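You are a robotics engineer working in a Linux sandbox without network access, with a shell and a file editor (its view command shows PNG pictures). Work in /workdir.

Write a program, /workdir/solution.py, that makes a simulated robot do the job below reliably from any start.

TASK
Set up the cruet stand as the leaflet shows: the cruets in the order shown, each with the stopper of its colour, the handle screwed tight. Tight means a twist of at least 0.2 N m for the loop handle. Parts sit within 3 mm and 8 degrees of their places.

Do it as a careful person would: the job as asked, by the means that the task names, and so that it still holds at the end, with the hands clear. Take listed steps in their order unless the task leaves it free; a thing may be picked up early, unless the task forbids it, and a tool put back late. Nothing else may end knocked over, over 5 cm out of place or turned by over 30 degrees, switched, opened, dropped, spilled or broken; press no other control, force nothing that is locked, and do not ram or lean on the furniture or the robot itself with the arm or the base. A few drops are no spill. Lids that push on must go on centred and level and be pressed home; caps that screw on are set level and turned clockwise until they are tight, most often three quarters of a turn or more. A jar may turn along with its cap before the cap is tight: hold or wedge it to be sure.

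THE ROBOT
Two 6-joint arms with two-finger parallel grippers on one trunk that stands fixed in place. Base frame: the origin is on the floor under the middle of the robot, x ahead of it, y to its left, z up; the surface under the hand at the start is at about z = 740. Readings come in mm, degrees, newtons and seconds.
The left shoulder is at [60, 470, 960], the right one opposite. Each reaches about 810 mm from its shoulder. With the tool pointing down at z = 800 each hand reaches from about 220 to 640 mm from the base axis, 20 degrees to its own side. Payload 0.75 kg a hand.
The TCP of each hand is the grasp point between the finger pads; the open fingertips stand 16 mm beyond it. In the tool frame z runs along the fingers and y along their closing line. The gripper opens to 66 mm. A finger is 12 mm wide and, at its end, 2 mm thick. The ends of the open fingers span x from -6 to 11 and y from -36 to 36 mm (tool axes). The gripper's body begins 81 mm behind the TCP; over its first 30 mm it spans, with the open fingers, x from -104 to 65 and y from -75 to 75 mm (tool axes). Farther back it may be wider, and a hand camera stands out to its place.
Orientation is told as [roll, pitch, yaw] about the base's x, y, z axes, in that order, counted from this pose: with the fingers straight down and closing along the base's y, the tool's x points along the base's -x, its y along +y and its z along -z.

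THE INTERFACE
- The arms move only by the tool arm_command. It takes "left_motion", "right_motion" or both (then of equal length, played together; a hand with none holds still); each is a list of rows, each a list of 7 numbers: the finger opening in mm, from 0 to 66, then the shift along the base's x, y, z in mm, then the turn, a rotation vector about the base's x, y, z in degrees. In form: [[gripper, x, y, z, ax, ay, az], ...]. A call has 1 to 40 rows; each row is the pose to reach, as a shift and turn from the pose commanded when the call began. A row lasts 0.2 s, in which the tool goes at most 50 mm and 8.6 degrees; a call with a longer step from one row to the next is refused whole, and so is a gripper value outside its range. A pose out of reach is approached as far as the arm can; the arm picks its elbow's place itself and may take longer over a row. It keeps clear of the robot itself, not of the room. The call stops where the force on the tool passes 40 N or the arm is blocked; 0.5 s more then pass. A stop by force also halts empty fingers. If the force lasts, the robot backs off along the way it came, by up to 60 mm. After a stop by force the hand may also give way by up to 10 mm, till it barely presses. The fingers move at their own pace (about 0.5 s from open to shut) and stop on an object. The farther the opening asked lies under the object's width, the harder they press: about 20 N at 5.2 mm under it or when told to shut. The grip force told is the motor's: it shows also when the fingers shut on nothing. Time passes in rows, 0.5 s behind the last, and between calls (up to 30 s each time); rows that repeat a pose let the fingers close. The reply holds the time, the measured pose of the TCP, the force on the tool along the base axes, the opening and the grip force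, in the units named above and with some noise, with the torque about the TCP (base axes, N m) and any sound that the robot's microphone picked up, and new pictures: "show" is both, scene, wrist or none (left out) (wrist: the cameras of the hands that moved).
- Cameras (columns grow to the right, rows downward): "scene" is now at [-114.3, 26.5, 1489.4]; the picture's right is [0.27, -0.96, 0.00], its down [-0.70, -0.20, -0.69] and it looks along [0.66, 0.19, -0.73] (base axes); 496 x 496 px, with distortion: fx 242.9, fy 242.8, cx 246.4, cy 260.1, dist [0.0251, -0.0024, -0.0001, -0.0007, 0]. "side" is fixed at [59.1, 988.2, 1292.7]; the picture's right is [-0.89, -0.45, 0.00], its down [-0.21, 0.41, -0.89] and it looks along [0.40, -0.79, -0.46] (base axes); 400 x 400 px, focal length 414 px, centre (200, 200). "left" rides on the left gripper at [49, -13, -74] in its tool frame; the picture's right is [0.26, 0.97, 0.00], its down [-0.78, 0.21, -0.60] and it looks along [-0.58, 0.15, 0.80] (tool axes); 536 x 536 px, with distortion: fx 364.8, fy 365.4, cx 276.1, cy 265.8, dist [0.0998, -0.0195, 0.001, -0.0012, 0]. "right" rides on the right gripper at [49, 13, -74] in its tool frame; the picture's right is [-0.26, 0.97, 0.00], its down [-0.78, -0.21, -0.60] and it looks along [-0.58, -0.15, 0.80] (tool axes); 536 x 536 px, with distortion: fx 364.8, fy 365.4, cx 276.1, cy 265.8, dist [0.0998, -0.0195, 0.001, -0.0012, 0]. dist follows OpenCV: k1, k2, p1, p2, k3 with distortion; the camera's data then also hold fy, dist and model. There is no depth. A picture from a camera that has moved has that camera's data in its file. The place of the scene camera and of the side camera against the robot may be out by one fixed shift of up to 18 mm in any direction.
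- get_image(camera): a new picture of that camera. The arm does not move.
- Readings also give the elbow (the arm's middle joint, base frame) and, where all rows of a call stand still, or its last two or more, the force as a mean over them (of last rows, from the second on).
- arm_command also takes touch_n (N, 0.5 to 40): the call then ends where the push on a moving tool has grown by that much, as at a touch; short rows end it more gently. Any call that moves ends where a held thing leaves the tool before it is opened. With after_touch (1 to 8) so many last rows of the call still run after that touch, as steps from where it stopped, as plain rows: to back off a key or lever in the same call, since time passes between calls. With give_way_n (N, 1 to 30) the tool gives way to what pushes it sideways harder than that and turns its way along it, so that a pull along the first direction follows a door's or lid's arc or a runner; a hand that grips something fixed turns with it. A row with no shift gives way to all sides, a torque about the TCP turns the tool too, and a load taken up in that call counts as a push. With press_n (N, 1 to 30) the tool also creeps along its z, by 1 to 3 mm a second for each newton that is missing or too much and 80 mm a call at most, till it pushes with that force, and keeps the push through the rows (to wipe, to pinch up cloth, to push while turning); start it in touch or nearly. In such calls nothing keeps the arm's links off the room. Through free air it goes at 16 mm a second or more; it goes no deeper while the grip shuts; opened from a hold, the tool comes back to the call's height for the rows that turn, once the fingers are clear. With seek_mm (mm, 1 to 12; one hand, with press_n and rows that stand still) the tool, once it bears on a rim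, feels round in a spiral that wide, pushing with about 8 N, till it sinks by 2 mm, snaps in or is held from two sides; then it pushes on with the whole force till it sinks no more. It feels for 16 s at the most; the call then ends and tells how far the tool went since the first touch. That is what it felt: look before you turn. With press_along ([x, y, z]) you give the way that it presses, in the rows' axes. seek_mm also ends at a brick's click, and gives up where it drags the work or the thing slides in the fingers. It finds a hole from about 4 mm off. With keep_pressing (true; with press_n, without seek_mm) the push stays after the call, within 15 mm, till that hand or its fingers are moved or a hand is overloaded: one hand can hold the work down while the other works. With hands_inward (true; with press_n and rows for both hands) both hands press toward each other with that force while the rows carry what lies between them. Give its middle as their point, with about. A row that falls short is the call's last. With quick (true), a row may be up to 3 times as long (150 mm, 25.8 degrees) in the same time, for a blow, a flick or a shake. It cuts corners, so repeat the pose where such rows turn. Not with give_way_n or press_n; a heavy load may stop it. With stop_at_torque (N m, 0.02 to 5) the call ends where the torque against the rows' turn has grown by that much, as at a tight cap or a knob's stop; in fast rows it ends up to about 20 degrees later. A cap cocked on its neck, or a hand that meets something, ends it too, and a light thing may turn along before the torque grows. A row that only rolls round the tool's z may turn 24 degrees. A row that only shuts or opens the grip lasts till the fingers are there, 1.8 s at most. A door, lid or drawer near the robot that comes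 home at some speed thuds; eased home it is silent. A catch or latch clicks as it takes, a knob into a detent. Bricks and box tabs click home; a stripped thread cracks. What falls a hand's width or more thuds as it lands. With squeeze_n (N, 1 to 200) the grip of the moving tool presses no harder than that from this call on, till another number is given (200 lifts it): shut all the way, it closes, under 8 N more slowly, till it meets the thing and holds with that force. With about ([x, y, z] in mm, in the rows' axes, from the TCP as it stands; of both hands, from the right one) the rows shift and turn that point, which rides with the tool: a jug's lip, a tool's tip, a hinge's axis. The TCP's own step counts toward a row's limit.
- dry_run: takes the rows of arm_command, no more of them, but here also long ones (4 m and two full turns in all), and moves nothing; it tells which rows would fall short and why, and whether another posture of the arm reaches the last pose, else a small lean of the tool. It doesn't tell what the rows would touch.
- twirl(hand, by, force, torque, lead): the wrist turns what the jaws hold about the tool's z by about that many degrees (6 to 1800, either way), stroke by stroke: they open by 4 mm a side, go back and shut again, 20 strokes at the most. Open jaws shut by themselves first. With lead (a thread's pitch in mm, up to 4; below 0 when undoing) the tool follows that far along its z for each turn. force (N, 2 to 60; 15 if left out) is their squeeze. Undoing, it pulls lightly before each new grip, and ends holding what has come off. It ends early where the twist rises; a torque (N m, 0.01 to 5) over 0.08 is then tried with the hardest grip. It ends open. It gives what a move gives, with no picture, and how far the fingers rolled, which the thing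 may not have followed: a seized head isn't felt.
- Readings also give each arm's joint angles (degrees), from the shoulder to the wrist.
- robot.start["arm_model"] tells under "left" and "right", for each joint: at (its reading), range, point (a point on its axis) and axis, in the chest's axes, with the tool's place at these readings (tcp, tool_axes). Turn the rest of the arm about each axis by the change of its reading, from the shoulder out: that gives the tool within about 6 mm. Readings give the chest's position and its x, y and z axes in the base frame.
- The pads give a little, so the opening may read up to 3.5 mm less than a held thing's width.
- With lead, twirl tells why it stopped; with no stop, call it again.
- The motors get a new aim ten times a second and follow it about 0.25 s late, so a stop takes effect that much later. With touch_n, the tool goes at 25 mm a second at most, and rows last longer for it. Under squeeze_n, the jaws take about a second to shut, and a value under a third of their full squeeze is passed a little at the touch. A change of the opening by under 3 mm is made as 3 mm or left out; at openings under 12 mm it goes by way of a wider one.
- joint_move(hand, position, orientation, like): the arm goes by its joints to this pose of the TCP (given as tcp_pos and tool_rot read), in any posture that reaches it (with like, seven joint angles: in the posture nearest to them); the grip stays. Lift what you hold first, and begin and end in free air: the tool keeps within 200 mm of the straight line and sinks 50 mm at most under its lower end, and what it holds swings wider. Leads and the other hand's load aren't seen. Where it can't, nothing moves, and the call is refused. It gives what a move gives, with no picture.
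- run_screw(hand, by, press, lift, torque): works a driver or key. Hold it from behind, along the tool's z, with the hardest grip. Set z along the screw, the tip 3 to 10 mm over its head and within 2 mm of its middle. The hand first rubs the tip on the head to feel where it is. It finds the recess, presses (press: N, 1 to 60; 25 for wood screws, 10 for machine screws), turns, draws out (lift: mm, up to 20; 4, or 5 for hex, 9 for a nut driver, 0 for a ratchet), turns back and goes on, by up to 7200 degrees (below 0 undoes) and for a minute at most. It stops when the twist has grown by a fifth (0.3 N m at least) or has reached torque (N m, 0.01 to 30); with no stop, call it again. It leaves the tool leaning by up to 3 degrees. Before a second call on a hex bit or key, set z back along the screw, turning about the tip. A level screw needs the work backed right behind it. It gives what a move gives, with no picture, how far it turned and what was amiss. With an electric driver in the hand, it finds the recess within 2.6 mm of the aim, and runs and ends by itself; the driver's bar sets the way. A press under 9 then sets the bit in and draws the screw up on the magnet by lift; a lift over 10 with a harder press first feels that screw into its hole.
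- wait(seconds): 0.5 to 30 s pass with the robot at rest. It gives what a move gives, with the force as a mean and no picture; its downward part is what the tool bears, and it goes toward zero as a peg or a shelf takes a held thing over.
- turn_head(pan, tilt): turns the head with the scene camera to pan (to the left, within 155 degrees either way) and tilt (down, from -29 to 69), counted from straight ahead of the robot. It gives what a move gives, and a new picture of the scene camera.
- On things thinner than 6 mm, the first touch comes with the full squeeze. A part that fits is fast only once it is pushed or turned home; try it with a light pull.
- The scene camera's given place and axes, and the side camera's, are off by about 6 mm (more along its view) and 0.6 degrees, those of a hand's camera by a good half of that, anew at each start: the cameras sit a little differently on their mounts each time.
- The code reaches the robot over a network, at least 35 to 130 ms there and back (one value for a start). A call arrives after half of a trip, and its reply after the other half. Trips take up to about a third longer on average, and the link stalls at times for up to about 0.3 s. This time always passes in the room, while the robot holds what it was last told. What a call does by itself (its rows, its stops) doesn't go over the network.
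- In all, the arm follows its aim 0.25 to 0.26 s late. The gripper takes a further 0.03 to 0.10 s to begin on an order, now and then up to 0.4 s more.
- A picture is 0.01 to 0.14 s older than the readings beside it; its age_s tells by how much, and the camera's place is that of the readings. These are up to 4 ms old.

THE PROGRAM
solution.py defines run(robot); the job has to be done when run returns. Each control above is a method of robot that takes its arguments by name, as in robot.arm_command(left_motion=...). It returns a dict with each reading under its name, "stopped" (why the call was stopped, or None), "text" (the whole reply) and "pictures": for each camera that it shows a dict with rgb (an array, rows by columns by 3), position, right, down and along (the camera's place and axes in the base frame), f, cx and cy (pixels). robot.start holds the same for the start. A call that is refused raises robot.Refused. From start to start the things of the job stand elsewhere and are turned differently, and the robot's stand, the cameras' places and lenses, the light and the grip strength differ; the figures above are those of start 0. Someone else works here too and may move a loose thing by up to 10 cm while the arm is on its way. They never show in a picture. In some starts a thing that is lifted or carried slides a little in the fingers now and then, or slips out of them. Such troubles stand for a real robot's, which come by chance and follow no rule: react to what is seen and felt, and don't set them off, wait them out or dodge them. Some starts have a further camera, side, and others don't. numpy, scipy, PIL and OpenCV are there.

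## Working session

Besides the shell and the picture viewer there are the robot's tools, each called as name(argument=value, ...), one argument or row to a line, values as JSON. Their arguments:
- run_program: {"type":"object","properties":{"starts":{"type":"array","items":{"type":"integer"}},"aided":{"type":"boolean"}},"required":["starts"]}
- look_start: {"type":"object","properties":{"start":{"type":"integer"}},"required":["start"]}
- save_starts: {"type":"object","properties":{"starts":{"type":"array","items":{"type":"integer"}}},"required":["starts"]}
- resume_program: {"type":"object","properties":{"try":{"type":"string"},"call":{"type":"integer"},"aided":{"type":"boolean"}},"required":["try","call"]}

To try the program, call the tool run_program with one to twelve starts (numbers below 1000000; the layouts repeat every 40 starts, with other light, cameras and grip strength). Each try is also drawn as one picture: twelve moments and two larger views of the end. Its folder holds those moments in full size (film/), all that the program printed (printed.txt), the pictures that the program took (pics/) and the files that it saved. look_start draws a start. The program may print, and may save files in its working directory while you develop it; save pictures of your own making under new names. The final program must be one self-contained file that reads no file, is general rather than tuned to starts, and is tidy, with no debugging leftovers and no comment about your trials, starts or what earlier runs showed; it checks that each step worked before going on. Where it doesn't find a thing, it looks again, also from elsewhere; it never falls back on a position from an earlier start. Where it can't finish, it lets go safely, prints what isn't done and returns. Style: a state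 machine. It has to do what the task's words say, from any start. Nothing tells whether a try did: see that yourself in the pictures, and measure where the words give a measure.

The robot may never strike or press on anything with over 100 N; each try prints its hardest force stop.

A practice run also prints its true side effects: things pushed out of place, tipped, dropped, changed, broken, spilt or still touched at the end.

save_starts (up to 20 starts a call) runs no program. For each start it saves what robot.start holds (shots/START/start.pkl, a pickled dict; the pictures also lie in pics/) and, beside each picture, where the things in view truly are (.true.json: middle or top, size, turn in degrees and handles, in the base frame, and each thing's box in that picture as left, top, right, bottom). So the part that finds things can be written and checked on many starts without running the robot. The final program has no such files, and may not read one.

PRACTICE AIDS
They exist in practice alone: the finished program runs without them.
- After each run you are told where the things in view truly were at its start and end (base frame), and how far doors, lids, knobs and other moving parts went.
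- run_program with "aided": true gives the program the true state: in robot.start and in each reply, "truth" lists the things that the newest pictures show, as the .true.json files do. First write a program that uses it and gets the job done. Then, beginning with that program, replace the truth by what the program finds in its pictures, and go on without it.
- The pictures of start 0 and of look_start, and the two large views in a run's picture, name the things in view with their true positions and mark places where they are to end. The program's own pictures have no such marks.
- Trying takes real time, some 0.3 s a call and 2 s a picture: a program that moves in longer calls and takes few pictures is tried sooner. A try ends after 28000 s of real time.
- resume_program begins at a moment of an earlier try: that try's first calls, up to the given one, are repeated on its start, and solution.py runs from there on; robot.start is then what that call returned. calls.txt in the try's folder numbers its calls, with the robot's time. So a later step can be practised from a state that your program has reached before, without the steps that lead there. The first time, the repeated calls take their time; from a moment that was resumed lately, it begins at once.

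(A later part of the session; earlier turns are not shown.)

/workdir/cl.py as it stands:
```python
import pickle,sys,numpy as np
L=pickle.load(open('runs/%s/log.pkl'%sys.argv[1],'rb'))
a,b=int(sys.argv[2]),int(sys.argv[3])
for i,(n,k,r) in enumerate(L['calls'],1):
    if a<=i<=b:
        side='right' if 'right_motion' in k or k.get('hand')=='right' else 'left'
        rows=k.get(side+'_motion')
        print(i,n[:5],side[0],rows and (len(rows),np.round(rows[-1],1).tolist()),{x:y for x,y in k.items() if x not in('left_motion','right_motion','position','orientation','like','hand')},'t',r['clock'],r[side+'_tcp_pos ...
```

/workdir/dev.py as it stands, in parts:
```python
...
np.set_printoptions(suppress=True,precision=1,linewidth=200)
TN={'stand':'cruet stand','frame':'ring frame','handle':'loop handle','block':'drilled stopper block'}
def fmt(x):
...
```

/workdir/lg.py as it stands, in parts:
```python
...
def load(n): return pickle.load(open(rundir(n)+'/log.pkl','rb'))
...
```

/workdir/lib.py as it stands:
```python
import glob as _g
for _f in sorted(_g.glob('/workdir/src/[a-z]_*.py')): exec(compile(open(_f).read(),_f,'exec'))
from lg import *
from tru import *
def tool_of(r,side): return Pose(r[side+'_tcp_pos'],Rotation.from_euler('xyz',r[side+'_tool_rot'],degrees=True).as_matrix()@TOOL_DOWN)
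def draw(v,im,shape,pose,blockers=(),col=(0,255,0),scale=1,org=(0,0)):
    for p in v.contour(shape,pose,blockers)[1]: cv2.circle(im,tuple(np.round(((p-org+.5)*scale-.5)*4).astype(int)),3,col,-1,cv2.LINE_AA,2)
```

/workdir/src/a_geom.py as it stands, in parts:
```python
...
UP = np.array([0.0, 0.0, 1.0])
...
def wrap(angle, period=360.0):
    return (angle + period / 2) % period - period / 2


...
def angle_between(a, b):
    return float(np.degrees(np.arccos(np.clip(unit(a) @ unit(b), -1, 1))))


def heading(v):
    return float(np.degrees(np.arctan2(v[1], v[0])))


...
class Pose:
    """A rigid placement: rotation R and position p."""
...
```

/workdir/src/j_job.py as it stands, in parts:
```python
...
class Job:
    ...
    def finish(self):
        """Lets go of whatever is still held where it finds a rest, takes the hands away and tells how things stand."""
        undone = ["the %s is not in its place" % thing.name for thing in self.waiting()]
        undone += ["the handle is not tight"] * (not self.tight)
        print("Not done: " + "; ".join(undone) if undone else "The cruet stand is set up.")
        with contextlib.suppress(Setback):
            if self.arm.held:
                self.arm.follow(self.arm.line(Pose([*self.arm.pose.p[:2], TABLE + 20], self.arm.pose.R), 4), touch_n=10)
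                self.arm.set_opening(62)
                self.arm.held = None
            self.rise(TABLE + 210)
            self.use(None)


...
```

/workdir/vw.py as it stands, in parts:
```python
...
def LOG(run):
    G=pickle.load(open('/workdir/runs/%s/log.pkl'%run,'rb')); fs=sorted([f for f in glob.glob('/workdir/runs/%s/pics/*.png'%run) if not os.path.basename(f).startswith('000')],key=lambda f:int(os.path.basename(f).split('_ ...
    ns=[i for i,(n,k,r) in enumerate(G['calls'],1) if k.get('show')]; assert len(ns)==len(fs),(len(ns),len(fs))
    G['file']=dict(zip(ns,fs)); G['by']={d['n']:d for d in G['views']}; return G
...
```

```bash
cd /workdir && cat > t30.py <<'E'
from vw import *
for run in sys.argv[1:]:
    G=pickle.load(open('runs/%s/log.pkl'%run,'rb')); o=[]
    for d in G['views']:
        if d['held']=='frame' and d['tag']=='insert':
            f,s=d['truth']['ring frame'],d['truth']['cruet stand']; F,S=Pose(*d['poses']['frame']),Pose(*d['poses']['stand']); T=Pose(*d['tool'])
            if F.p[2]<840: o.append('%d h%.0f dyaw %.0f/%.0f tilt %s/%.1f dxy %s/%s'%(d['n'],F.p[2]-781.5,wrap(f['yaw']-s['yaw'],90),wrap(heading(F.R[:,0])-heading(S.R[:,0]),90),f['tilt'],angle_between(F.axis,UP),np.subtract(f['centre'],s['centre'])[:2].round(1),(F.p-S.p)[:2].round(1)))
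    print(run); [print('   ',' | '.join(o[i:i+2])) for i in range(0,len(o),2)]
E
python3 t30.py 021_start0 022_start{1,4,5,6} 027_start{1,4,5,6,7,32}; python3 cl.py 027_start7 98 104 | cut -c1-200;  python3 cl.py 027_start7 219 225 | cut -c1-200; python3 vw.py 027_start7 93 104 460
```

```text
021_start0
    50 h45 dyaw 1/-0 tilt 0/0.1 dxy [1. 2.]/[1.1 2.5] | 64 h-0 dyaw 2/0 tilt 0/0.2 dxy [0. 0.]/[-0.2 -0.2]
022_start1
    83 h45 dyaw 1/0 tilt 0/0.2 dxy [0. 0.]/[-0.5  0.4] | 94 h0 dyaw 0/-0 tilt 0/0.3 dxy [0. 0.]/[-0. -0.]
022_start4
    68 h42 dyaw 0/0 tilt 0/0.3 dxy [ 0. -1.]/[-0.9 -1. ] | 80 h1 dyaw 0/0 tilt 0/0.4 dxy [1. 0.]/[0.  0.3]
022_start5
    126 h45 dyaw 1/1 tilt 0/0.3 dxy [1. 0.]/[0.3 0.4] | 137 h8 dyaw 0/0 tilt 4/2.9 dxy [0. 0.]/[0.3 0.5]
    146 h43 dyaw -1/-1 tilt 0/0.2 dxy [1. 0.]/[0.5 0.6] | 154 h0 dyaw 0/0 tilt 0/0.2 dxy [1. 0.]/[ 0.7 -0.1]
022_start6
    62 h45 dyaw -2/0 tilt 0/0.4 dxy [0. 0.]/[0.3 0.5] | 68 h0 dyaw -2/1 tilt 0/0.5 dxy [0. 0.]/[ 0.6 -0.3]
027_start1
    74 h44 dyaw -1/1 tilt 0/0.2 dxy [ 0. -1.]/[-0.7 -1.1] | 82 h0 dyaw -1/0 tilt 0/0.4 dxy [0. 0.]/[-0.   0.2]
027_start4
    70 h46 dyaw -1/-0 tilt 0/0.4 dxy [0. 0.]/[0.1 0.1] | 74 h0 dyaw -1/0 tilt 0/0.4 dxy [0. 0.]/[0.2 0.1]
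027_start5
    126 h46 dyaw -1/2 tilt 2/1.6 dxy [0. 1.]/[0.1 0.9] | 135 h1 dyaw 0/3 tilt 0/0.2 dxy [0. 0.]/[0.3 0.1]
027_start6
    53 h46 dyaw 1/1 tilt 0/0.2 dxy [0. 0.]/[0.8 0.1] | 60 h0 dyaw 1/-0 tilt 0/0.3 dxy [0. 0.]/[ 0.4 -0. ]
027_start7
    96 h45 dyaw -1/0 tilt 0/0.1 dxy [0. 0.]/[-0.2  0.1] | 104 h17 dyaw -1/1 tilt 3/2.7 dxy [0. 0.]/[-0.6  0.3]
    113 h46 dyaw -1/1 tilt 0/0.4 dxy [0. 0.]/[0.1 0.9] | 127 h16 dyaw -1/1 tilt 2/2.1 dxy [ 0. -1.]/[-0.4  0.7]
    136 h45 dyaw -4/-0 tilt 0/0.1 dxy [0. 0.]/[-0.1  0.7] | 142 h17 dyaw -3/1 tilt 3/3.1 dxy [ 0. -1.]/[-0.1  0.7]
    151 h45 dyaw -4/0 tilt 0/0.1 dxy [0. 0.]/[-0.1  0.3] | 161 h16 dyaw -2/1 tilt 3/3.3 dxy [0. 0.]/[-0.1  0.8]
    195 h45 dyaw -1/0 tilt 0/0.3 dxy [ 0. -1.]/[0.2 0.5] | 205 h16 dyaw -1/0 tilt 2/2.1 dxy [0. 0.]/[-0.2  0.8]
    214 h45 dyaw 4/1 tilt 0/0.0 dxy [1. 0.]/[0.6 0.3] | 225 h0 dyaw 3/0 tilt 0/0.2 dxy [0. 0.]/[-0.2  0.5]
027_start32
    147 h44 dyaw 2/0 tilt 0/0.6 dxy [1. 1.]/[0.3 1.7] | 158 h17 dyaw 2/-1 tilt 4/0.9 dxy [1. 0.]/[-0.1  0.2]
    167 h45 dyaw 5/0 tilt 0/0.0 dxy [-1. -1.]/[-1. -0.] | 180 h19 dyaw 6/1 tilt 3/2.9 dxy [ 0. -1.]/[-0.6  1.1]
    189 h44 dyaw 5/2 tilt 0/1.6 dxy [-1.  0.]/[-1.3  0.4] | 198 h19 dyaw 4/3 tilt 5/4.5 dxy [ 0. -1.]/[-0.3  0.5]
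    207 h47 dyaw 0/-1 tilt 0/0.1 dxy [ 1. -1.]/[ 0.7 -1.1] | 217 h1 dyaw 1/-0 tilt 0/0.1 dxy [0. 0.]/[ 0.2 -0.3]
98 arm_c l (2, [0.0, -0.2, 1.5, -0.7, 0.1, 0.1, 0.1]) {} t 184.2 [555.4, 278.6, 841.1] F [-4.1, 0.5, 0.1] M [-0.13, -0.16, 0.03] w 23.0 33.1 q6 38.4  
99 arm_c l (2, [0.0, -1.0, -2.9, 0.1, -0.0, -0.0, -0.3]) {} t 185.1 [555.0, 278.1, 840.7] F [-2.5, 0.6, 1.1] M [0.08, 0.02, -0.02] w 23.0 32.5 q6 38.2  
100 arm_c l (19, [0.0, 0.3, -0.9, -45.7, -0.0, -0.5, -0.2]) {'touch_n': 10} t 187.7 [555.8, 277.3, 821.0] F [-3.1, 1.6, 2.7] M [-0.01, -0.14, -0.01] w 23.0 33.2 q6 38.4 stopped in row 10 (left hand): 
101 joint l None {} t 188.5 [555.7, 277.4, 821.1] F [-1.1, 0.5, 5.8] M [-0.03, -0.05, -0.02] w 23.0 32.9 q6 38.4  
102 arm_c l (11, [0.0, 0.2, -0.8, -23.1, 0.0, -0.7, 0.0]) {'touch_n': 12} t 190.0 [555.2, 278.0, 820.7] F [-4.0, 3.1, -3.0] M [-0.04, -0.26, 0.01] w 23.0 33.5 q6 38.8 stopped in row 5 (left hand): the
103 joint l None {} t 190.8 [555.2, 277.9, 820.4] F [0.1, -2.1, 2.8] M [0.09, 0.1, 0.07] w 23.0 33.3 q6 38.7  
104 arm_c l (1, [0.0, 4.5, -2.1, 13.2, -0.7, -1.5, 0.0]) {'show': 'wrist'} t 191.5 [555.3, 277.8, 820.1] F [1.4, -0.9, -1.7] M [0.08, 0.11, 0.05] w 23.0 32.8 q6 38.9  
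219 arm_c l (2, [0.0, -0.8, -2.6, 0.2, -0.0, -0.0, -0.3]) {} t 332.3 [547.6, 276.8, 840.9] F [-5.5, 0.9, 0.5] M [-0.03, 0.13, -0.05] w 23.0 32.8 q6 -80.8  
220 arm_c l (2, [0.0, -0.1, -0.7, 0.1, -0.0, -0.0, -0.1]) {} t 333.3 [547.1, 275.8, 841.0] F [-6.3, 1.8, -0.2] M [-0.07, 0.2, -0.06] w 23.0 33.0 q6 -80.8  
221 arm_c l (19, [0.0, -0.5, 2.5, -47.6, 0.0, -0.3, -0.7]) {'touch_n': 10} t 335.1 [548.4, 275.3, 827.9] F [-0.2, 0.1, -4.0] M [-0.03, -0.18, 0.13] w 23.0 32.2 q6 -82.2 stopped in row 6 (left hand): t
222 joint l None {} t 335.9 [547.0, 276.4, 824.7] F [1.0, -1.0, 1.0] M [0.01, 0.2, -0.03] w 23.0 33.3 q6 -82.2  
223 arm_c l (13, [0.0, 0.9, 1.6, -29.7, -0.4, -0.8, -0.5]) {'touch_n': 12} t 339.0 [547.3, 276.1, 803.3] F [-1.6, -0.6, 2.8] M [0.0, -0.27, 0.01] w 23.0 32.8 q6 -85.5 stopped in row 13 (left hand): th
224 joint l None {} t 339.8 [547.2, 276.1, 803.5] F [-0.3, -0.4, 6.2] M [0.0, 0.05, -0.11] w 23.0 32.7 q6 -85.4  
225 arm_c l (1, [0.0, 5.1, -1.0, 13.2, -0.2, -1.5, 0.1]) {'show': 'wrist'} t 340.5 [547.2, 276.1, 803.3] F [1.1, -0.3, 1.2] M [-0.07, -0.05, 0.03] w 23.0 33.4 q6 -85.4  
```

View /workdir/v/a.jpg

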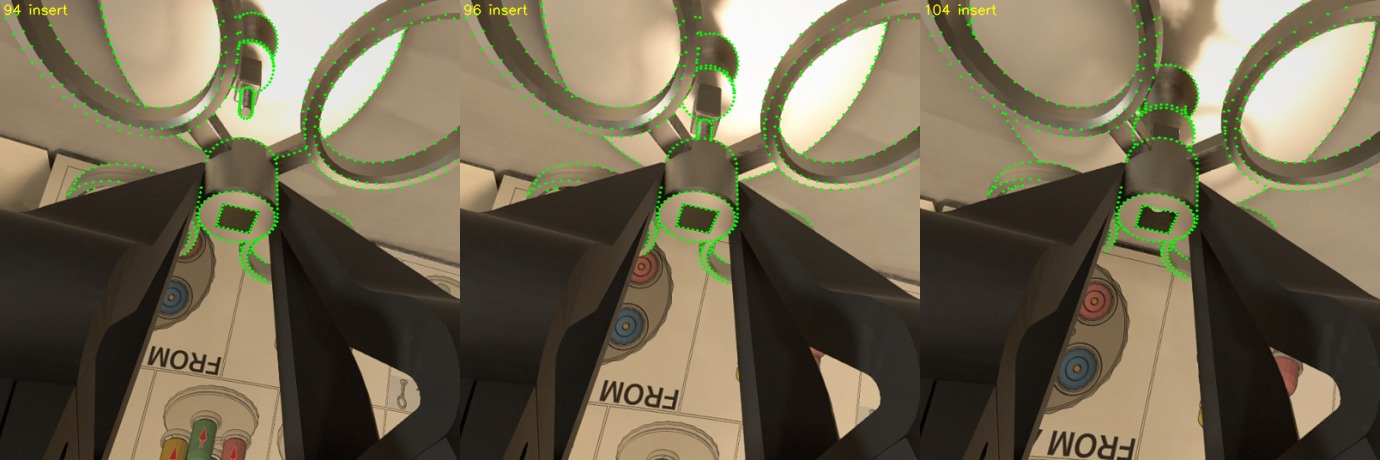

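```bash
cd /workdir && wc -l src/*.py && cat src/a_geom.py src/b_solids.py src/c_parts.py
```

```text
  158 src/a_geom.py
  142 src/b_solids.py
   75 src/c_parts.py
  172 src/d_view.py
  182 src/e_arm.py
  102 src/f_world.py
  135 src/g_find.py
  188 src/h_scene.py
  240 src/i_plan.py
  545 src/j_job.py
 1939 total
import collections
import contextlib
import functools
import itertools

import cv2
import numpy as np
from scipy import ndimage
from scipy.spatial import ConvexHull
from scipy.spatial.distance import cdist
from scipy.spatial.transform import Rotation

# ---------------------------------------------------------------- geometry

UP = np.array([0.0, 0.0, 1.0])
TOOL_DOWN = np.diag([-1.0, 1.0, -1.0])


def unit(v):
    v = np.asarray(v, float)
    return v / np.maximum(np.linalg.norm(v, axis=-1, keepdims=True), 1e-12)


def norm(v):
    return float(np.linalg.norm(v))


def wrap(angle, period=360.0):
    return (angle + period / 2) % period - period / 2


def rot(vector):
    """Rotation matrix of a rotation vector in degrees."""
    return cv2.Rodrigues(np.radians(np.asarray(vector, float)))[0]


def rotvec(matrix):
    return Rotation.from_matrix(matrix).as_rotvec(degrees=True)


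def rot_axis(index, angle):
    c, s = np.cos(np.radians(angle)), np.sin(np.radians(angle))
    i, j = (index + 1) % 3, (index + 2) % 3
    matrix = np.eye(3)
    matrix[i, i], matrix[i, j], matrix[j, i], matrix[j, j] = c, -s, s, c
    return matrix


def swing(a, b):
    """The least rotation that takes direction a to direction b."""
    axis = np.cross(unit(a), unit(b))
    return rot(unit(axis) * np.degrees(np.arctan2(norm(axis), unit(a) @ unit(b))))


def angle_between(a, b):
    return float(np.degrees(np.arccos(np.clip(unit(a) @ unit(b), -1, 1))))


def heading(v):
    return float(np.degrees(np.arctan2(v[1], v[0])))


def direction(angle):
    return rot_axis(2, angle)[:, 0]


class Pose:
    """A rigid placement: rotation R and position p."""

    def __init__(self, p=(0, 0, 0), R=None):
        self.p = np.array(p, float)
        self.R = np.eye(3) if R is None else np.array(R, float)

    def __matmul__(self, other):
        return Pose(self.p + self.R @ other.p, self.R @ other.R)

    def __call__(self, points):
        return np.asarray(points, float) @ self.R.T + self.p

    @property
    def axis(self):
        return self.R[:, 2]

    def inverse(self):
        return Pose(-self.R.T @ self.p, self.R.T)

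    def shifted(self, shift):
        return Pose(self.p + shift, self.R)

    def raised(self, height):
        return self.shifted(UP * height)

    def turned(self, turn, about=None):
        about = self.p if about is None else about
        return Pose(about + turn @ (self.p - about), turn @ self.R)

    def toward(self, other, share):
        return Pose(self.p + share * (other.p - self.p), rot(share * rotvec(other.R @ self.R.T)) @ self.R)


def tool_axes(yaw, tilt=0.0):
    """Fingers down, closing line level, leaning by tilt so that they point along the heading yaw."""
    return rot_axis(2, yaw) @ rot_axis(1, -tilt) @ TOOL_DOWN


# ---------------------------------------------------------------- kinematics

UPPER_ARM = np.array([60.0, 0.0, 300.0])
FOREARM, HAND = 300.0, 199.7
FLANGE_TO_TOOL = np.array([[0.0, 0, 1], [0, 1, 0], [-1, 0, 0]])
JOINT_LOW = np.array([-175.0, -104, 2, -175, -105, -175])
JOINT_HIGH = np.array([175.0, 70, 152, 175, 126, 175])


class Chain:
    """The six joints of one arm."""

    def __init__(self, side):
        self.sign = -1.0 if side == "left" else 1.0
        self.shoulder = np.array([60.0, -470.0 * self.sign, 960.0])

    def links(self, q):
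        """Each joint's point and axis, and the tool's pose."""
        R1 = rot_axis(2, self.sign * q[0])
        R2 = R1 @ rot_axis(1, q[1])
        R3 = R2 @ rot_axis(1, q[2] - 90)
        R5 = R3 @ rot_axis(0, self.sign * q[3]) @ rot_axis(1, q[4])
        R6 = R5 @ rot_axis(0, self.sign * q[5])
        elbow = self.shoulder + R2 @ UPPER_ARM
        wrist = elbow + R3[:, 0] * FOREARM
        points = np.array([self.shoulder, self.shoulder, elbow, wrist, wrist, wrist])
        axes = np.array([self.sign * UP, R1[:, 1], R1[:, 1], self.sign * R3[:, 0], R5[:, 1], self.sign * R5[:, 0]])
        return points, axes, Pose(wrist + R6[:, 0] * HAND, R6 @ FLANGE_TO_TOOL)

    def forward(self, q):
        return self.links(q)[2]

    def inverse(self, pose, near=None):
        """Joint angles for a tool pose (wrist bent forward, or as in near); None out of reach."""
        d = pose.p - HAND * pose.axis - self.shoulder
        radius, span, upper = np.hypot(d[0], d[1]), norm(d), norm(UPPER_ARM)
        if not 60 < span < upper + FOREARM - 0.05:
            return None
        lift = np.arccos((upper ** 2 + span ** 2 - FOREARM ** 2) / (2 * upper * span))
        bend = np.arccos((upper ** 2 + FOREARM ** 2 - span ** 2) / (2 * upper * FOREARM))
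        offset = np.degrees(np.arctan2(UPPER_ARM[0], UPPER_ARM[2]))
        q = np.zeros(6)
        q[0] = self.sign * heading(d)
        q[1] = 90 - np.degrees(np.arctan2(d[2], radius) + lift) - offset
        q[2] = 180 - np.degrees(bend) + offset
        M = (rot_axis(2, self.sign * q[0]) @ rot_axis(1, q[1] + q[2] - 90)).T @ pose.R @ FLANGE_TO_TOOL.T
        q[3] = self.sign * np.degrees(np.arctan2(M[1, 0], -M[2, 0]))
        q[4] = np.degrees(np.arccos(np.clip(M[0, 0], -1, 1)))
        q[5] = self.sign * np.degrees(np.arctan2(M[0, 1], M[0, 2]))
        if near is None:
            return q
        options = [q, q * [1, 1, 1, 1, -1, 1] + [0, 0, 0, 180, 0, 180]]
        return min((near + wrap(o - near) for o in options), key=lambda o: norm(o - near))


# ---------------------------------------------------------------- solids and their edges

class Lathe:
    """A solid of revolution. The profile (radius, height) runs anticlockwise; creases are its drawn corners."""

    CELL = 0.25

    def __init__(self, profile, creases=(), place=None, spacing=2.5):
        self.profile = np.array(profile, float)
        self.place = place or Pose()
        r, z = self.profile.T
        self.low, self.size = z.min(), np.array([r.max(), np.ptp(z)])
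        self.centre = self.place([0, 0, self.low + self.size[1] / 2])
        self.reach = float(np.hypot(self.size[0], self.size[1] / 2))
        self.section = np.zeros((self.size[::-1] / self.CELL + 4).astype(int), np.uint8)
        outline = (self.profile - [0, self.low]) / self.CELL + [0, 1]
        cv2.fillPoly(self.section, [np.round(outline * 16).astype(np.int32)], 1, shift=4)
        self.section = cv2.erode(self.section, np.ones((3, 3), np.uint8)).astype(bool)
        step = np.roll(self.profile, -1, 0) - self.profile
        corners = [(k, a) for k in range(len(r)) if r[k] > 0
                   for a in np.linspace(0, 2 * np.pi, int(2 * np.pi * r[k] / spacing) + 4, endpoint=False)]
        counts = np.maximum(np.round(np.linalg.norm(step, axis=1) / spacing), 1).astype(int)
        sides = [(k, (i + 0.5) / n, s) for k, n in enumerate(counts) if r[k] + np.roll(r, -1)[k] > 0
                 for i in range(n) for s in (-1, 1)]
        self.corner, self.corner_angle = np.array([c[0] for c in corners]), np.array([c[1] for c in corners])
        self.side, self.side_share, self.side_sign = (np.array(column) for column in zip(*sides))
        self.crease = np.isin(self.corner, list(creases))

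    def edges(self, eye):
        """Points, tangents and outward normals of the edges; which are outline, and which are drawn at all."""
        eye = self.place.inverse()(eye)
        distance, bearing = max(np.hypot(eye[0], eye[1]), 1e-6), np.arctan2(eye[1], eye[0])
        step = np.roll(self.profile, -1, 0) - self.profile
        normal = unit(step[:, ::-1] * [1, -1])

        def spun(rz, angle):
            return np.c_[rz[:, 0] * np.cos(angle), rz[:, 0] * np.sin(angle), rz[:, 1]]

        k, angle = self.corner, self.corner_angle
        points = spun(self.profile[k], angle)
        before, after = spun(normal[k - 1], angle), spun(normal[k], angle)
        front_before, front_after = ((before * (eye - points)).sum(1) > 0), ((after * (eye - points)).sum(1) > 0)
        convex = (normal[k - 1] * step[k]).sum(1) < 0
        outline = (front_before != front_after) & convex
        drawn = outline | (self.crease & front_before & front_after)
        rims = points, np.c_[-np.sin(angle), np.cos(angle), 0 * angle], unit(before + after), outline, drawn

        k = self.side
        rz = self.profile[k] + step[k] * self.side_share[:, None]
        slope = normal[k, 1] / np.where(abs(normal[k, 0]) < 1e-9, 1e-9, normal[k, 0])
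        cosine = (rz[:, 0] - slope * (eye[2] - rz[:, 1])) / distance
        angle = bearing + self.side_sign * np.arccos(np.clip(cosine, -1, 1))
        drawn = (abs(cosine) < 1) & (normal[k, 0] > 0)
        limbs = spun(rz, angle), spun(unit(step[k]), angle), spun(normal[k], angle), drawn, drawn

        points, tangents, normals, outline, drawn = (np.concatenate(pair) for pair in zip(rims, limbs))
        return self.place(points), tangents @ self.place.R.T, normals @ self.place.R.T, outline, drawn

    def pieces(self):
        """Sets of points whose convex hulls together make up the solid's surface."""
        angles = np.arange(20) * np.pi / 10
        circles = [self.place(np.c_[r * np.cos(angles), r * np.sin(angles), z + 0 * angles]) for r, z in self.profile]
        return [np.r_[a, b] for a, b in zip(circles, circles[1:])]

    def hides(self, eye, points):
        hidden = np.zeros(len(points), bool)
        length = np.linalg.norm(points - eye, axis=1)
        rays = (points - eye) / length[:, None]
        middle = rays @ (self.centre - eye)
        half = np.sqrt(np.maximum(self.reach ** 2 - norm(self.centre - eye) ** 2 + middle ** 2, 0))
        first, last = middle - half, np.minimum(middle + half, length - 0.3)
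        near = (half > 0) & (last > first)
        if near.any():
            depth = first[near, None] + (last - first)[near, None] * np.linspace(0, 1, 32)
            local = self.place.inverse()(eye) + (rays[near] @ self.place.R)[:, None] * depth[..., None]
            rows = np.clip((local[..., 2] - self.low) / self.CELL + 1.5, 0, self.section.shape[0] - 1).astype(int)
            columns = np.minimum(np.hypot(local[..., 0], local[..., 1]) / self.CELL + 0.5, self.section.shape[1] - 1)
            hidden[near] = self.section[rows, columns.astype(int)].any(1)
        return hidden


class Wire:
    """Straight edges, each from one point to another."""

    def __init__(self, segments, spacing=1.5):
        self.segments = np.array(segments, float)
        counts = np.linalg.norm(self.segments[:, 1] - self.segments[:, 0], axis=1) // spacing + 1
        self.index = np.repeat(np.arange(len(counts)), counts.astype(int))
        self.share = np.concatenate([(np.arange(n) + 0.5) / n for n in counts])[:, None]

    def edges(self, eye):
        a, b = self.segments[self.index, 0], self.segments[self.index, 1]
        drawn = np.ones(len(a), bool)
        return a + self.share * (b - a), unit(b - a), np.zeros_like(a), ~drawn, drawn

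    def pieces(self):
        return []

    def hides(self, eye, points):
        return np.zeros(len(points), bool)


class Convex(Wire):
    """The convex hull of some corners, with the given straight edges."""

    def __init__(self, corners, segments=None, spacing=1.5):
        super().__init__([corners[:2]] if segments is None else segments, spacing)
        self.corners, self.planes = corners, ConvexHull(corners).equations

    def pieces(self):
        return [np.linspace(self.corners[:, None], self.corners[None], 7).reshape(-1, 3)]

    def hides(self, eye, points):
        start = self.planes[:, :3] @ eye + self.planes[:, 3] + 0.15
        rate = (points - eye) @ self.planes[:, :3].T
        cross = -start / np.where(abs(rate) < 1e-9, 1e-9, rate)
        return np.where(rate < 0, cross, 0).max(1) < np.where(rate >= 0, cross, 1).min(1)


class Shape:
    """A rigid thing made of solids. A round one looks the same however it is turned about its z."""

    def __init__(self, solids, middle, is_round=False):
        self.solids, self.middle, self.is_round = solids, np.array([0.0, 0.0, middle]), is_round
        self.pieces = [piece for solid in solids for piece in solid.pieces()]
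        self.area = np.ptp(np.concatenate(self.pieces), axis=0)[1:].prod()

    def edges(self, eye):
        return [np.concatenate(column) for column in zip(*(solid.edges(eye) for solid in self.solids))]

    def hides(self, eye, points):
        return np.any([solid.hides(eye, points) for solid in self.solids], axis=0)


def square(side, height):
    return np.array([[x * side / 2, y * side / 2, height] for x, y in ((1, 1), (-1, 1), (-1, -1), (1, -1))])


def loop_of(corners):
    return list(zip(corners, np.roll(corners, -1, 0)))


# ---------------------------------------------------------------- the parts and the fingers (mm)

TABLE = 740.0
DISC_TOP, FRAME_SEAT, POST_TOP, HANDLE_SEAT, STUD_TOP = 15.0, 41.5, 62.3, 63.6, 77.0
RING_OFFSET, RING_HEIGHT, HUB_HEIGHT = 33.0, 8.2, 22.0
CRUET_HEIGHT, PEG_LENGTH, BLOCK_HEIGHT = 90.0, 13.7, 24.0
LOOP_CENTRE, LOOP_RADIUS, LOOP_TUBE = 77.0, 19.0, 3.7
PLAN_VIEW_HEIGHT, PLAN_VIEW_SETBACK, LEAFLET_HEIGHT = 62.0, 33.0, 270.0
RINGS = [np.array([x * RING_OFFSET, y * RING_OFFSET, 0]) for x, y in ((1, 1), (1, -1), (-1, -1), (-1, 1))]  # clockwise


def make_box(low, high, spacing):
    return Convex(np.r_[low, high], loop_of(low) + loop_of(high) + list(zip(low, high)), spacing)


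POST = make_box(square(9.5, FRAME_SEAT), square(9.5, POST_TOP), 1.0)


def make_stand(*post):
    return Shape([*post,
        Lathe([(0, 0), (72.3, 0), (73.4, 12.6), (72.2, DISC_TOP), (0, DISC_TOP)], [2, 3], spacing=4),
        Lathe([(0, DISC_TOP), (13, DISC_TOP), (8, 20.8), (8, 38.4), (11.1, 39.4), (11.1, FRAME_SEAT), (0, FRAME_SEAT)],
              [1, 5], spacing=2),
        Lathe([(0, POST_TOP), (2.6, POST_TOP), (2.6, 76.4), (2, STUD_TOP), (0, STUD_TOP)], spacing=1.5)], 40)


def make_frame():
    ring = [(19.8, 0), (23.5, 0), (23.5, RING_HEIGHT), (21, RING_HEIGHT), (19.8, 6.7)]
    hub = [(0, 0), (11.6, 0), (11.6, 21.4), (11, HUB_HEIGHT), (0, HUB_HEIGHT)]
    return Shape([Lathe(ring, [2, 3], Pose(centre), spacing=3) for centre in RINGS]
                 + [Lathe(hub, [3], spacing=2), Wire(loop_of(square(10.1, HUB_HEIGHT + 0.01)))], 10)


def make_cruet():
    return Shape([Lathe([(0, 0), (16.8, 0), (18.6, 2.7), (18.6, 51.7), (16.6, 60.4), (9.9, 69.3), (9.8, 73.5),
                         (9.8, 84.9), (11.2, 88), (11.2, CRUET_HEIGHT), (7.1, CRUET_HEIGHT), (6, 88.8), (6, 70),
                         (0, 70)], [9, 11], spacing=2)], 50, is_round=True)


def make_stopper():
    return Shape([Lathe([(0, 0), (4.5, 0), (5.3, 1.3), (5.3, PEG_LENGTH), (8.7, PEG_LENGTH), (8.7, 15.7), (5.4, 16.6),
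                         (10.2, 20.8), (10.2, 31), (4, 38), (2.9, 39.5), (0, 39.5)], [9, 10], spacing=1.2)],
                 20, is_round=True)


def make_handle():
    angles = np.arange(16) * np.pi / 8
    stem = [(3, 0), (13.9, 0), (13.9, 3.1), (7.3, 8.1), (5, 45.1), (7.9, 52.2), (4.2, 59.6), (0, 59.6), (0, 12), (3, 12)]
    tube = np.c_[LOOP_RADIUS + LOOP_TUBE * np.cos(angles), LOOP_TUBE * np.sin(angles)]
    return Shape([Lathe(stem, [0, 1, 2, 3], spacing=2),
                  Lathe(tube, place=Pose([0, 0, LOOP_CENTRE], rot_axis(1, 90)), spacing=2)], 50)


def make_block():
    return Shape([make_box(square(1, 0) * [200, 45, 1], square(1, BLOCK_HEIGHT) * [200, 45, 1], 3.0)], 12)


SHAPES = {"stand": make_stand(), "frame": make_frame(), "cruet": make_cruet(), "stopper": make_stopper(),
          "handle": make_handle(), "block": make_block()}

FINGER_TIP = np.array([[8.8, -0.15, 16], [-1.2, -0.15, 16], [8.8, 1.35, 16], [-1.2, 1.35, 16]])
FINGER_BACK = np.array([[24, 5.35, -45], [-22.1, 5.35, -45], [21.3, 27.15, -45], [-22.1, 27.15, -45]])


def make_fingers(opening, swell=0.0):
    """The two wedges in the tool's frame, grown by swell on every side."""
    grow = swell * np.array([[1, -1, 1], [-1, -1, 1], [1, 1, 1], [-1, 1, 1]])
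    wedges = []
    for side in (1, -1):
        tip, back = ((corners + grow + [0, opening / 2, 0]) * [1, side, 1] for corners in (FINGER_TIP, FINGER_BACK))
        drawn = [(tip[0], tip[1]), (tip[1], back[1]), (tip[2], tip[2] + 0.6 * (back[2] - tip[2]))]
        wedges.append(Convex(np.r_[tip, tip + 1.5 * (back - tip)], drawn))
    return Shape(wedges, 0)
```

```bash
cd /workdir && cat src/e_arm.py src/f_world.py
```

```text
# ---------------------------------------------------------------- moving an arm

REVERSAL = np.array([0.05, 0.1, 1.0, 0.03, 0.03, 0.03])  # over so many degrees a joint's friction turns round


class Setback(Exception):
    """A step did not work out; the job looks again and goes on."""


class Arm:
    """One arm. Its joints read wrong by an offset, and by a small part that holds only near one posture."""

    def __init__(self, robot, side):
        self.robot, self.side, self.chain = robot, side, Chain(side)
        self.read(robot.start)
        self.offset, self.local, self.anchor = np.zeros(6), np.zeros(6), self.reading
        self.relax()
        self.opening, self.held = 66.0, None
        self.mount, self.mount_match = find_mount(robot.start["pictures"][side], self.pose, self.width)

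    def read(self, reply):
        turn = Rotation.from_euler("xyz", reply[self.side + "_tool_rot"], degrees=True).as_matrix()
        coarse = np.array(reply[self.side + "_joint angles"])[[0, 1, 3, 4, 5, 6]]
        fine = self.chain.inverse(Pose(reply[self.side + "_tcp_pos"], turn @ TOOL_DOWN), coarse)
        self.reading = coarse if fine is None or abs(fine - coarse).max() > 0.5 else fine
        self.reply, self.width = reply, reply[self.side + "_gripper_width"]
        self.force, self.moment = np.array(reply[self.side + "_force"]), np.array(reply[self.side + "_moment"])

    def memory(self, reading):
        return np.exp(-abs(reading - self.anchor).max() / 30)

    def corrected(self, reading):
        return reading + self.offset + self.local * self.memory(reading)

    @property
    def angles(self):
        return self.corrected(self.reading)

    @property
    def pose(self):
        return self.chain.forward(self.angles)

    @property
    def wound(self):
        """How far the last joint is turned clockwise."""
        return self.chain.sign * self.angles[5]

    def lead(self, angles, way):
        """By how much the commands lead the joints against friction and weight; way is 1 forward, -1 backward."""
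        points, _, pose = self.chain.links(angles)
        masses = np.array([points[2], points[3], points[3] + 110 * pose.axis]) - points[0]
        weight = masses @ direction(self.chain.sign * angles[0]) @ [0.5, 0.4, 1.0]
        backward = np.array([-0.15, -0.3 - 0.0026 * weight, -0.62, -0.2, -0.34, -0.08])
        forward = np.array([0.15, -0.1, 0.03, 0.17, 0.24, 0.16])
        return (forward + backward + way * (forward - backward)) / 2

    def follow(self, path, **options):
        """Plays true joint angles, a row each. Tells why it was stopped, if it was."""
        error, previous, surplus = self.angles - self.reading, self.angles, self.surplus
        poses = [self.chain.forward(self.command)]
        for angles in path:
            step, previous = angles - previous, angles
            way = np.clip(self.way + step / REVERSAL, -1, 1)
            self.way, surplus = way, surplus * np.exp(-abs(step) / 8) * (way * self.way >= 0)
            self.command = angles - error + self.lead(angles, self.way) + surplus
            last, pose = poses[-1], self.chain.forward(self.command)
            parts = int(max(norm(pose.p - last.p) / 48, norm(rotvec(pose.R @ last.R.T)) / 8.3)) + 1
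            poses += [last.toward(pose, part / parts) for part in range(1, parts + 1)]
        for first in range(0, len(poses) - 1, 40):
            rows = [[float(v) for v in (self.opening, *(pose.p - poses[first].p), *rotvec(pose.R @ poses[first].R.T))]
                    for pose in poses[first + 1:first + 41]]
            try:
                self.read(self.robot.arm_command(**{self.side + "_motion": rows}, **options))
            except self.robot.Refused as refusal:
                raise Setback("a move was refused: %s" % refusal) from refusal
            if self.reply["stopped"]:
                break
        self.surplus = np.clip(self.command - self.reading - self.lead(self.angles, self.way), -2, 2)
        stopped = self.reply["stopped"]
        if stopped or "press_n" in options:
            self.relax()
        return stopped

    def solve(self, pose, near=None):
        angles = self.chain.inverse(pose, self.angles if near is None else near)
        if angles is None:
            raise Setback("a pose is out of reach")
        return angles

    def line(self, target, step):
        """Joint angles along the straight way to a pose, slowing toward its end."""
        start, path = self.pose, [self.angles]
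        count = int(max(norm(target.p - start.p) / step, norm(rotvec(target.R @ start.R.T)) / 6)) + 2
        for share in 1 - (1 - np.arange(1, count + 1) / count) ** 1.5:
            path.append(self.solve(start.toward(target, share), path[-1]))
        return path[1:]

    def run(self, path):
        stopped = self.follow(path)
        if stopped:
            raise Setback("the %s arm was stopped: %s" % (self.side, stopped))
        if norm(self.chain.forward(path[-1]).p - self.pose.p) > 30:
            self.relax()
            raise Setback("the %s arm did not get there" % self.side)

    def go(self, target, step=25):
        self.run(self.line(target, step))

    def arc(self, goal, bulge=np.zeros(3)):
        """Joint angles on the way to these, all joints in step, with the middle shifted by bulge. None out of reach."""
        start, path = self.angles, []
        count = int(max((norm(self.chain.forward(goal).p - self.pose.p) + 2 * norm(bulge)) / 32, abs(goal - start).max() / 5.5)) + 3
        for phase in np.pi * np.arange(1, count + 1) / count:
            angles = start + (goal - start) * (1 - np.cos(phase)) / 2
            if bulge.any():
                angles = self.chain.inverse(self.chain.forward(angles).shifted(bulge * np.sin(phase)), angles)
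                if angles is None or angles[4] < 12 or (angles < JOINT_LOW + 4).any() or (angles > JOINT_HIGH - 4).any():
                    return None
            path.append(angles)
        return path

    def roll(self, angle, step):
        """Joint angles that turn the tool clockwise about its own axis by the last joint alone."""
        shares = np.linspace(0, 1, int(abs(angle) / step) + 1)[1:]
        return [self.angles + [0, 0, 0, 0, 0, self.chain.sign * angle * share] for share in shares]

    def carrying(self, point, shift, level=False):
        """Joint angles that shift a point of the tool by the large joints alone, since the wrist sticks and slips.

        A level shift leaves the height free and spares the shoulder, which has the most play."""
        angles, goal = self.angles, self.pose(point) + shift
        joints, ways = ([0, 2], [0, 1]) if level else ([0, 1, 2], [0, 1, 2])
        for _ in range(3):
            points, axes, pose = self.chain.links(angles)
            rates = np.radians(np.cross(axes, pose(point) - points))[np.ix_(joints, ways)]
            angles[joints] += np.linalg.solve(rates @ rates.T + 0.01 * np.eye(len(joints)), rates @ (goal - pose(point))[ways])
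        return angles

    def settle(self, target, point=(0, 0, 0), within=0.6, height_within=2.5, tries=8):
        """Works a point of the tool to where it is when the tool has the target pose, always coming from above."""
        for _ in range(2):
            if norm(rotvec(target.R @ self.pose.R.T)) > 1.5:
                self.run([self.solve(target)] * 2)
        for _ in range(tries):
            miss = target(point) - self.pose(point)
            if norm(miss[:2]) < within and abs(miss[2]) < height_within:
                break
            if miss[2] > height_within:
                self.run([self.carrying(point, miss + 7 * UP)] * 2)
                miss = target(point) - self.pose(point)
            self.run([self.carrying(point, miss * [1, 1, 0.8], level=abs(miss[2]) < height_within)] * 2)

    def relax(self):
        """Sets the command to where the arm is, so that it neither pushes nor springs."""
        position, turn, like = (self.reply[self.side + key] for key in ("_tcp_pos", "_tool_rot", "_joint angles"))
        self.command, self.way, self.surplus = self.reading, np.zeros(6), np.zeros(6)
        with contextlib.suppress(self.robot.Refused):
            self.read(self.robot.joint_move(hand=self.side, position=position, orientation=turn, like=like))

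    def set_opening(self, opening, **options):
        self.opening = opening
        self.follow([self.angles] * 3, **options)

    def take_picture(self):
        self.follow([self.angles], show="wrist")
        return Shot(self, self.reply["pictures"][self.side])


class Shot(View):
    """A picture of a hand's camera. Its pose follows what is learnt of the arm's errors, also later on."""

    def __init__(self, arm, picture):
        super().__init__(picture)
        self.arm, self.reading, self.width, self.tints, self.verdicts = arm, arm.reading, arm.width, None, {}
        self.locate()

    def locate(self):
        self.angles = self.arm.corrected(self.reading)
        self.tool = self.arm.chain.forward(self.angles)
        self.pose = self.tool @ self.arm.mount


# ---------------------------------------------------------------- what is known of the things and the arms' errors

JOINT_OFFSETS = np.array([0.8, 0.8, 0.9, 2.5, 1.3, 1.5])
LOCAL_ERRORS = np.array([0.12, 0.2, 0.2, 0.25, 0.25, 0.3])


class Thing:
    """A part of the set. It has a pose while it is known to rest somewhere, and a grip while a hand holds it."""

    def __init__(self, kind, colour=None):
        self.kind, self.colour, self.shape = kind, colour, SHAPES[kind]
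        self.name = "%s %s" % (colour, kind) if colour else kind
        self.pose = self.grip = None
        self.seated, self.false_places, self.failed_holds = False, [], collections.Counter()

    @property
    def middle(self):
        return self.pose(self.shape.middle)


class World:
    """A Kalman filter over the poses of the things and the joint errors of both arms."""

    def __init__(self, arms, things):
        self.arms, self.things = arms, things
        self.block = {arm: np.arange(12) + 12 * k for k, arm in enumerate(arms)}
        self.block.update({thing: np.arange(6) + 12 * len(arms) + 6 * k for k, thing in enumerate(things)})
        self.covariance = np.diag(np.r_[np.tile(np.r_[JOINT_OFFSETS, LOCAL_ERRORS], len(arms)), np.ones(6 * len(things))] ** 2)

    def put(self, thing, pose, covariance):
        block = self.block[thing]
        self.covariance[block], self.covariance[:, block] = 0, 0
        self.covariance[np.ix_(block, block)] = covariance
        thing.pose = pose

    def loosen(self, things, shift, turn, height=0.0):
        """These things may have slid together over the table."""
        rates = np.zeros((len(self.covariance), 3))
        for thing in things:
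            arm = thing.pose(thing.shape.middle) - things[0].pose.p
            rates[self.block[thing]] = [[shift, 0, -np.radians(turn) * arm[1]], [0, shift, np.radians(turn) * arm[0]],
                                        [0, 0, 0], [0, 0, 0], [0, 0, 0], [0, 0, turn]]
            self.covariance[self.block[thing][2], self.block[thing][2]] += height ** 2
        self.covariance += rates @ rates.T

    def enter(self, shot):
        """Turns to a picture: what was learnt of the arm's local error elsewhere fades."""
        arm = shot.arm
        block, kept = self.block[arm][6:], arm.memory(shot.reading)
        self.covariance[block] *= kept
        self.covariance[:, block] *= kept
        self.covariance[block, block] += (1 - kept ** 2) * LOCAL_ERRORS ** 2
        arm.local, arm.anchor = arm.local * kept, shot.reading
        shot.locate()

    def rates(self, shot, thing):
        """How each error moves the thing as the camera sees it."""
        points, axes, _ = shot.arm.chain.links(shot.angles)
        joints = np.r_[np.radians(np.cross(axes, thing.middle - points)).T, axes.T]
        rates = np.zeros((6, len(self.covariance)))
        rates[:, self.block[shot.arm]], rates[:, self.block[thing]] = np.tile(-joints, 2), np.eye(6)
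        return rates

    def doubt(self, shot, thing):
        rates = self.rates(shot, thing)
        return rates @ self.covariance @ rates.T + spread(0.5, 0.5)

    def learn(self, shot, thing, sighting):
        """Takes a sighting in, unless it is at odds with what is known."""
        sight = sighting.pose(thing.shape.middle) - shot.pose.p
        noise = np.linalg.inv(sighting.information + np.linalg.inv(spread(30, 30)))
        miss = pose_change(thing.pose, sighting.pose, thing.shape) + noise @ sighting.pull
        noise += spread(0.15 + 0.001 * norm(sight), 0.5)
        noise[:3, :3] += np.outer(sight, sight) * (0.008 + 0.4 / thing.shape.area ** 0.5 * norm(sight) / 200) ** 2
        rates = self.rates(shot, thing)
        weight = np.linalg.inv(rates @ self.covariance @ rates.T + noise)
        if miss @ weight @ miss > 30:
            return False
        gain = self.covariance @ rates.T @ weight
        change = gain @ miss
        self.covariance -= gain @ rates @ self.covariance
        self.covariance = (self.covariance + self.covariance.T) / 2
        for arm in self.arms:
            arm.offset, arm.local = arm.offset + change[self.block[arm][:6]], arm.local + change[self.block[arm][6:]]
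        for each in self.things:
            if each.pose:
                each.pose = changed_pose(each.pose, change[self.block[each]], each.shape)
        shot.locate()
        return True

    def blockers(self, shot, apart=None):
        placed = [(thing.shape, thing.pose) for thing in self.things if thing.pose and thing is not apart]
        held = [(thing.shape, shot.tool @ thing.grip) for thing in [shot.arm.held] if thing and thing is not apart]
        return [(make_fingers(shot.width, 0.6), shot.tool)] + held + placed

    def sight(self, shot, thing):
        """Fits a thing near where it is thought to be."""
        doubt, blockers = self.doubt(shot, thing), self.blockers(shot, thing)
        pose = shot.slide(thing.shape, thing.pose, 3 * np.sqrt(np.linalg.eigvalsh(doubt[:3, :3])[-1]), blockers)
        return shot.fit(thing.shape, thing.pose, doubt, blockers, pose)
```

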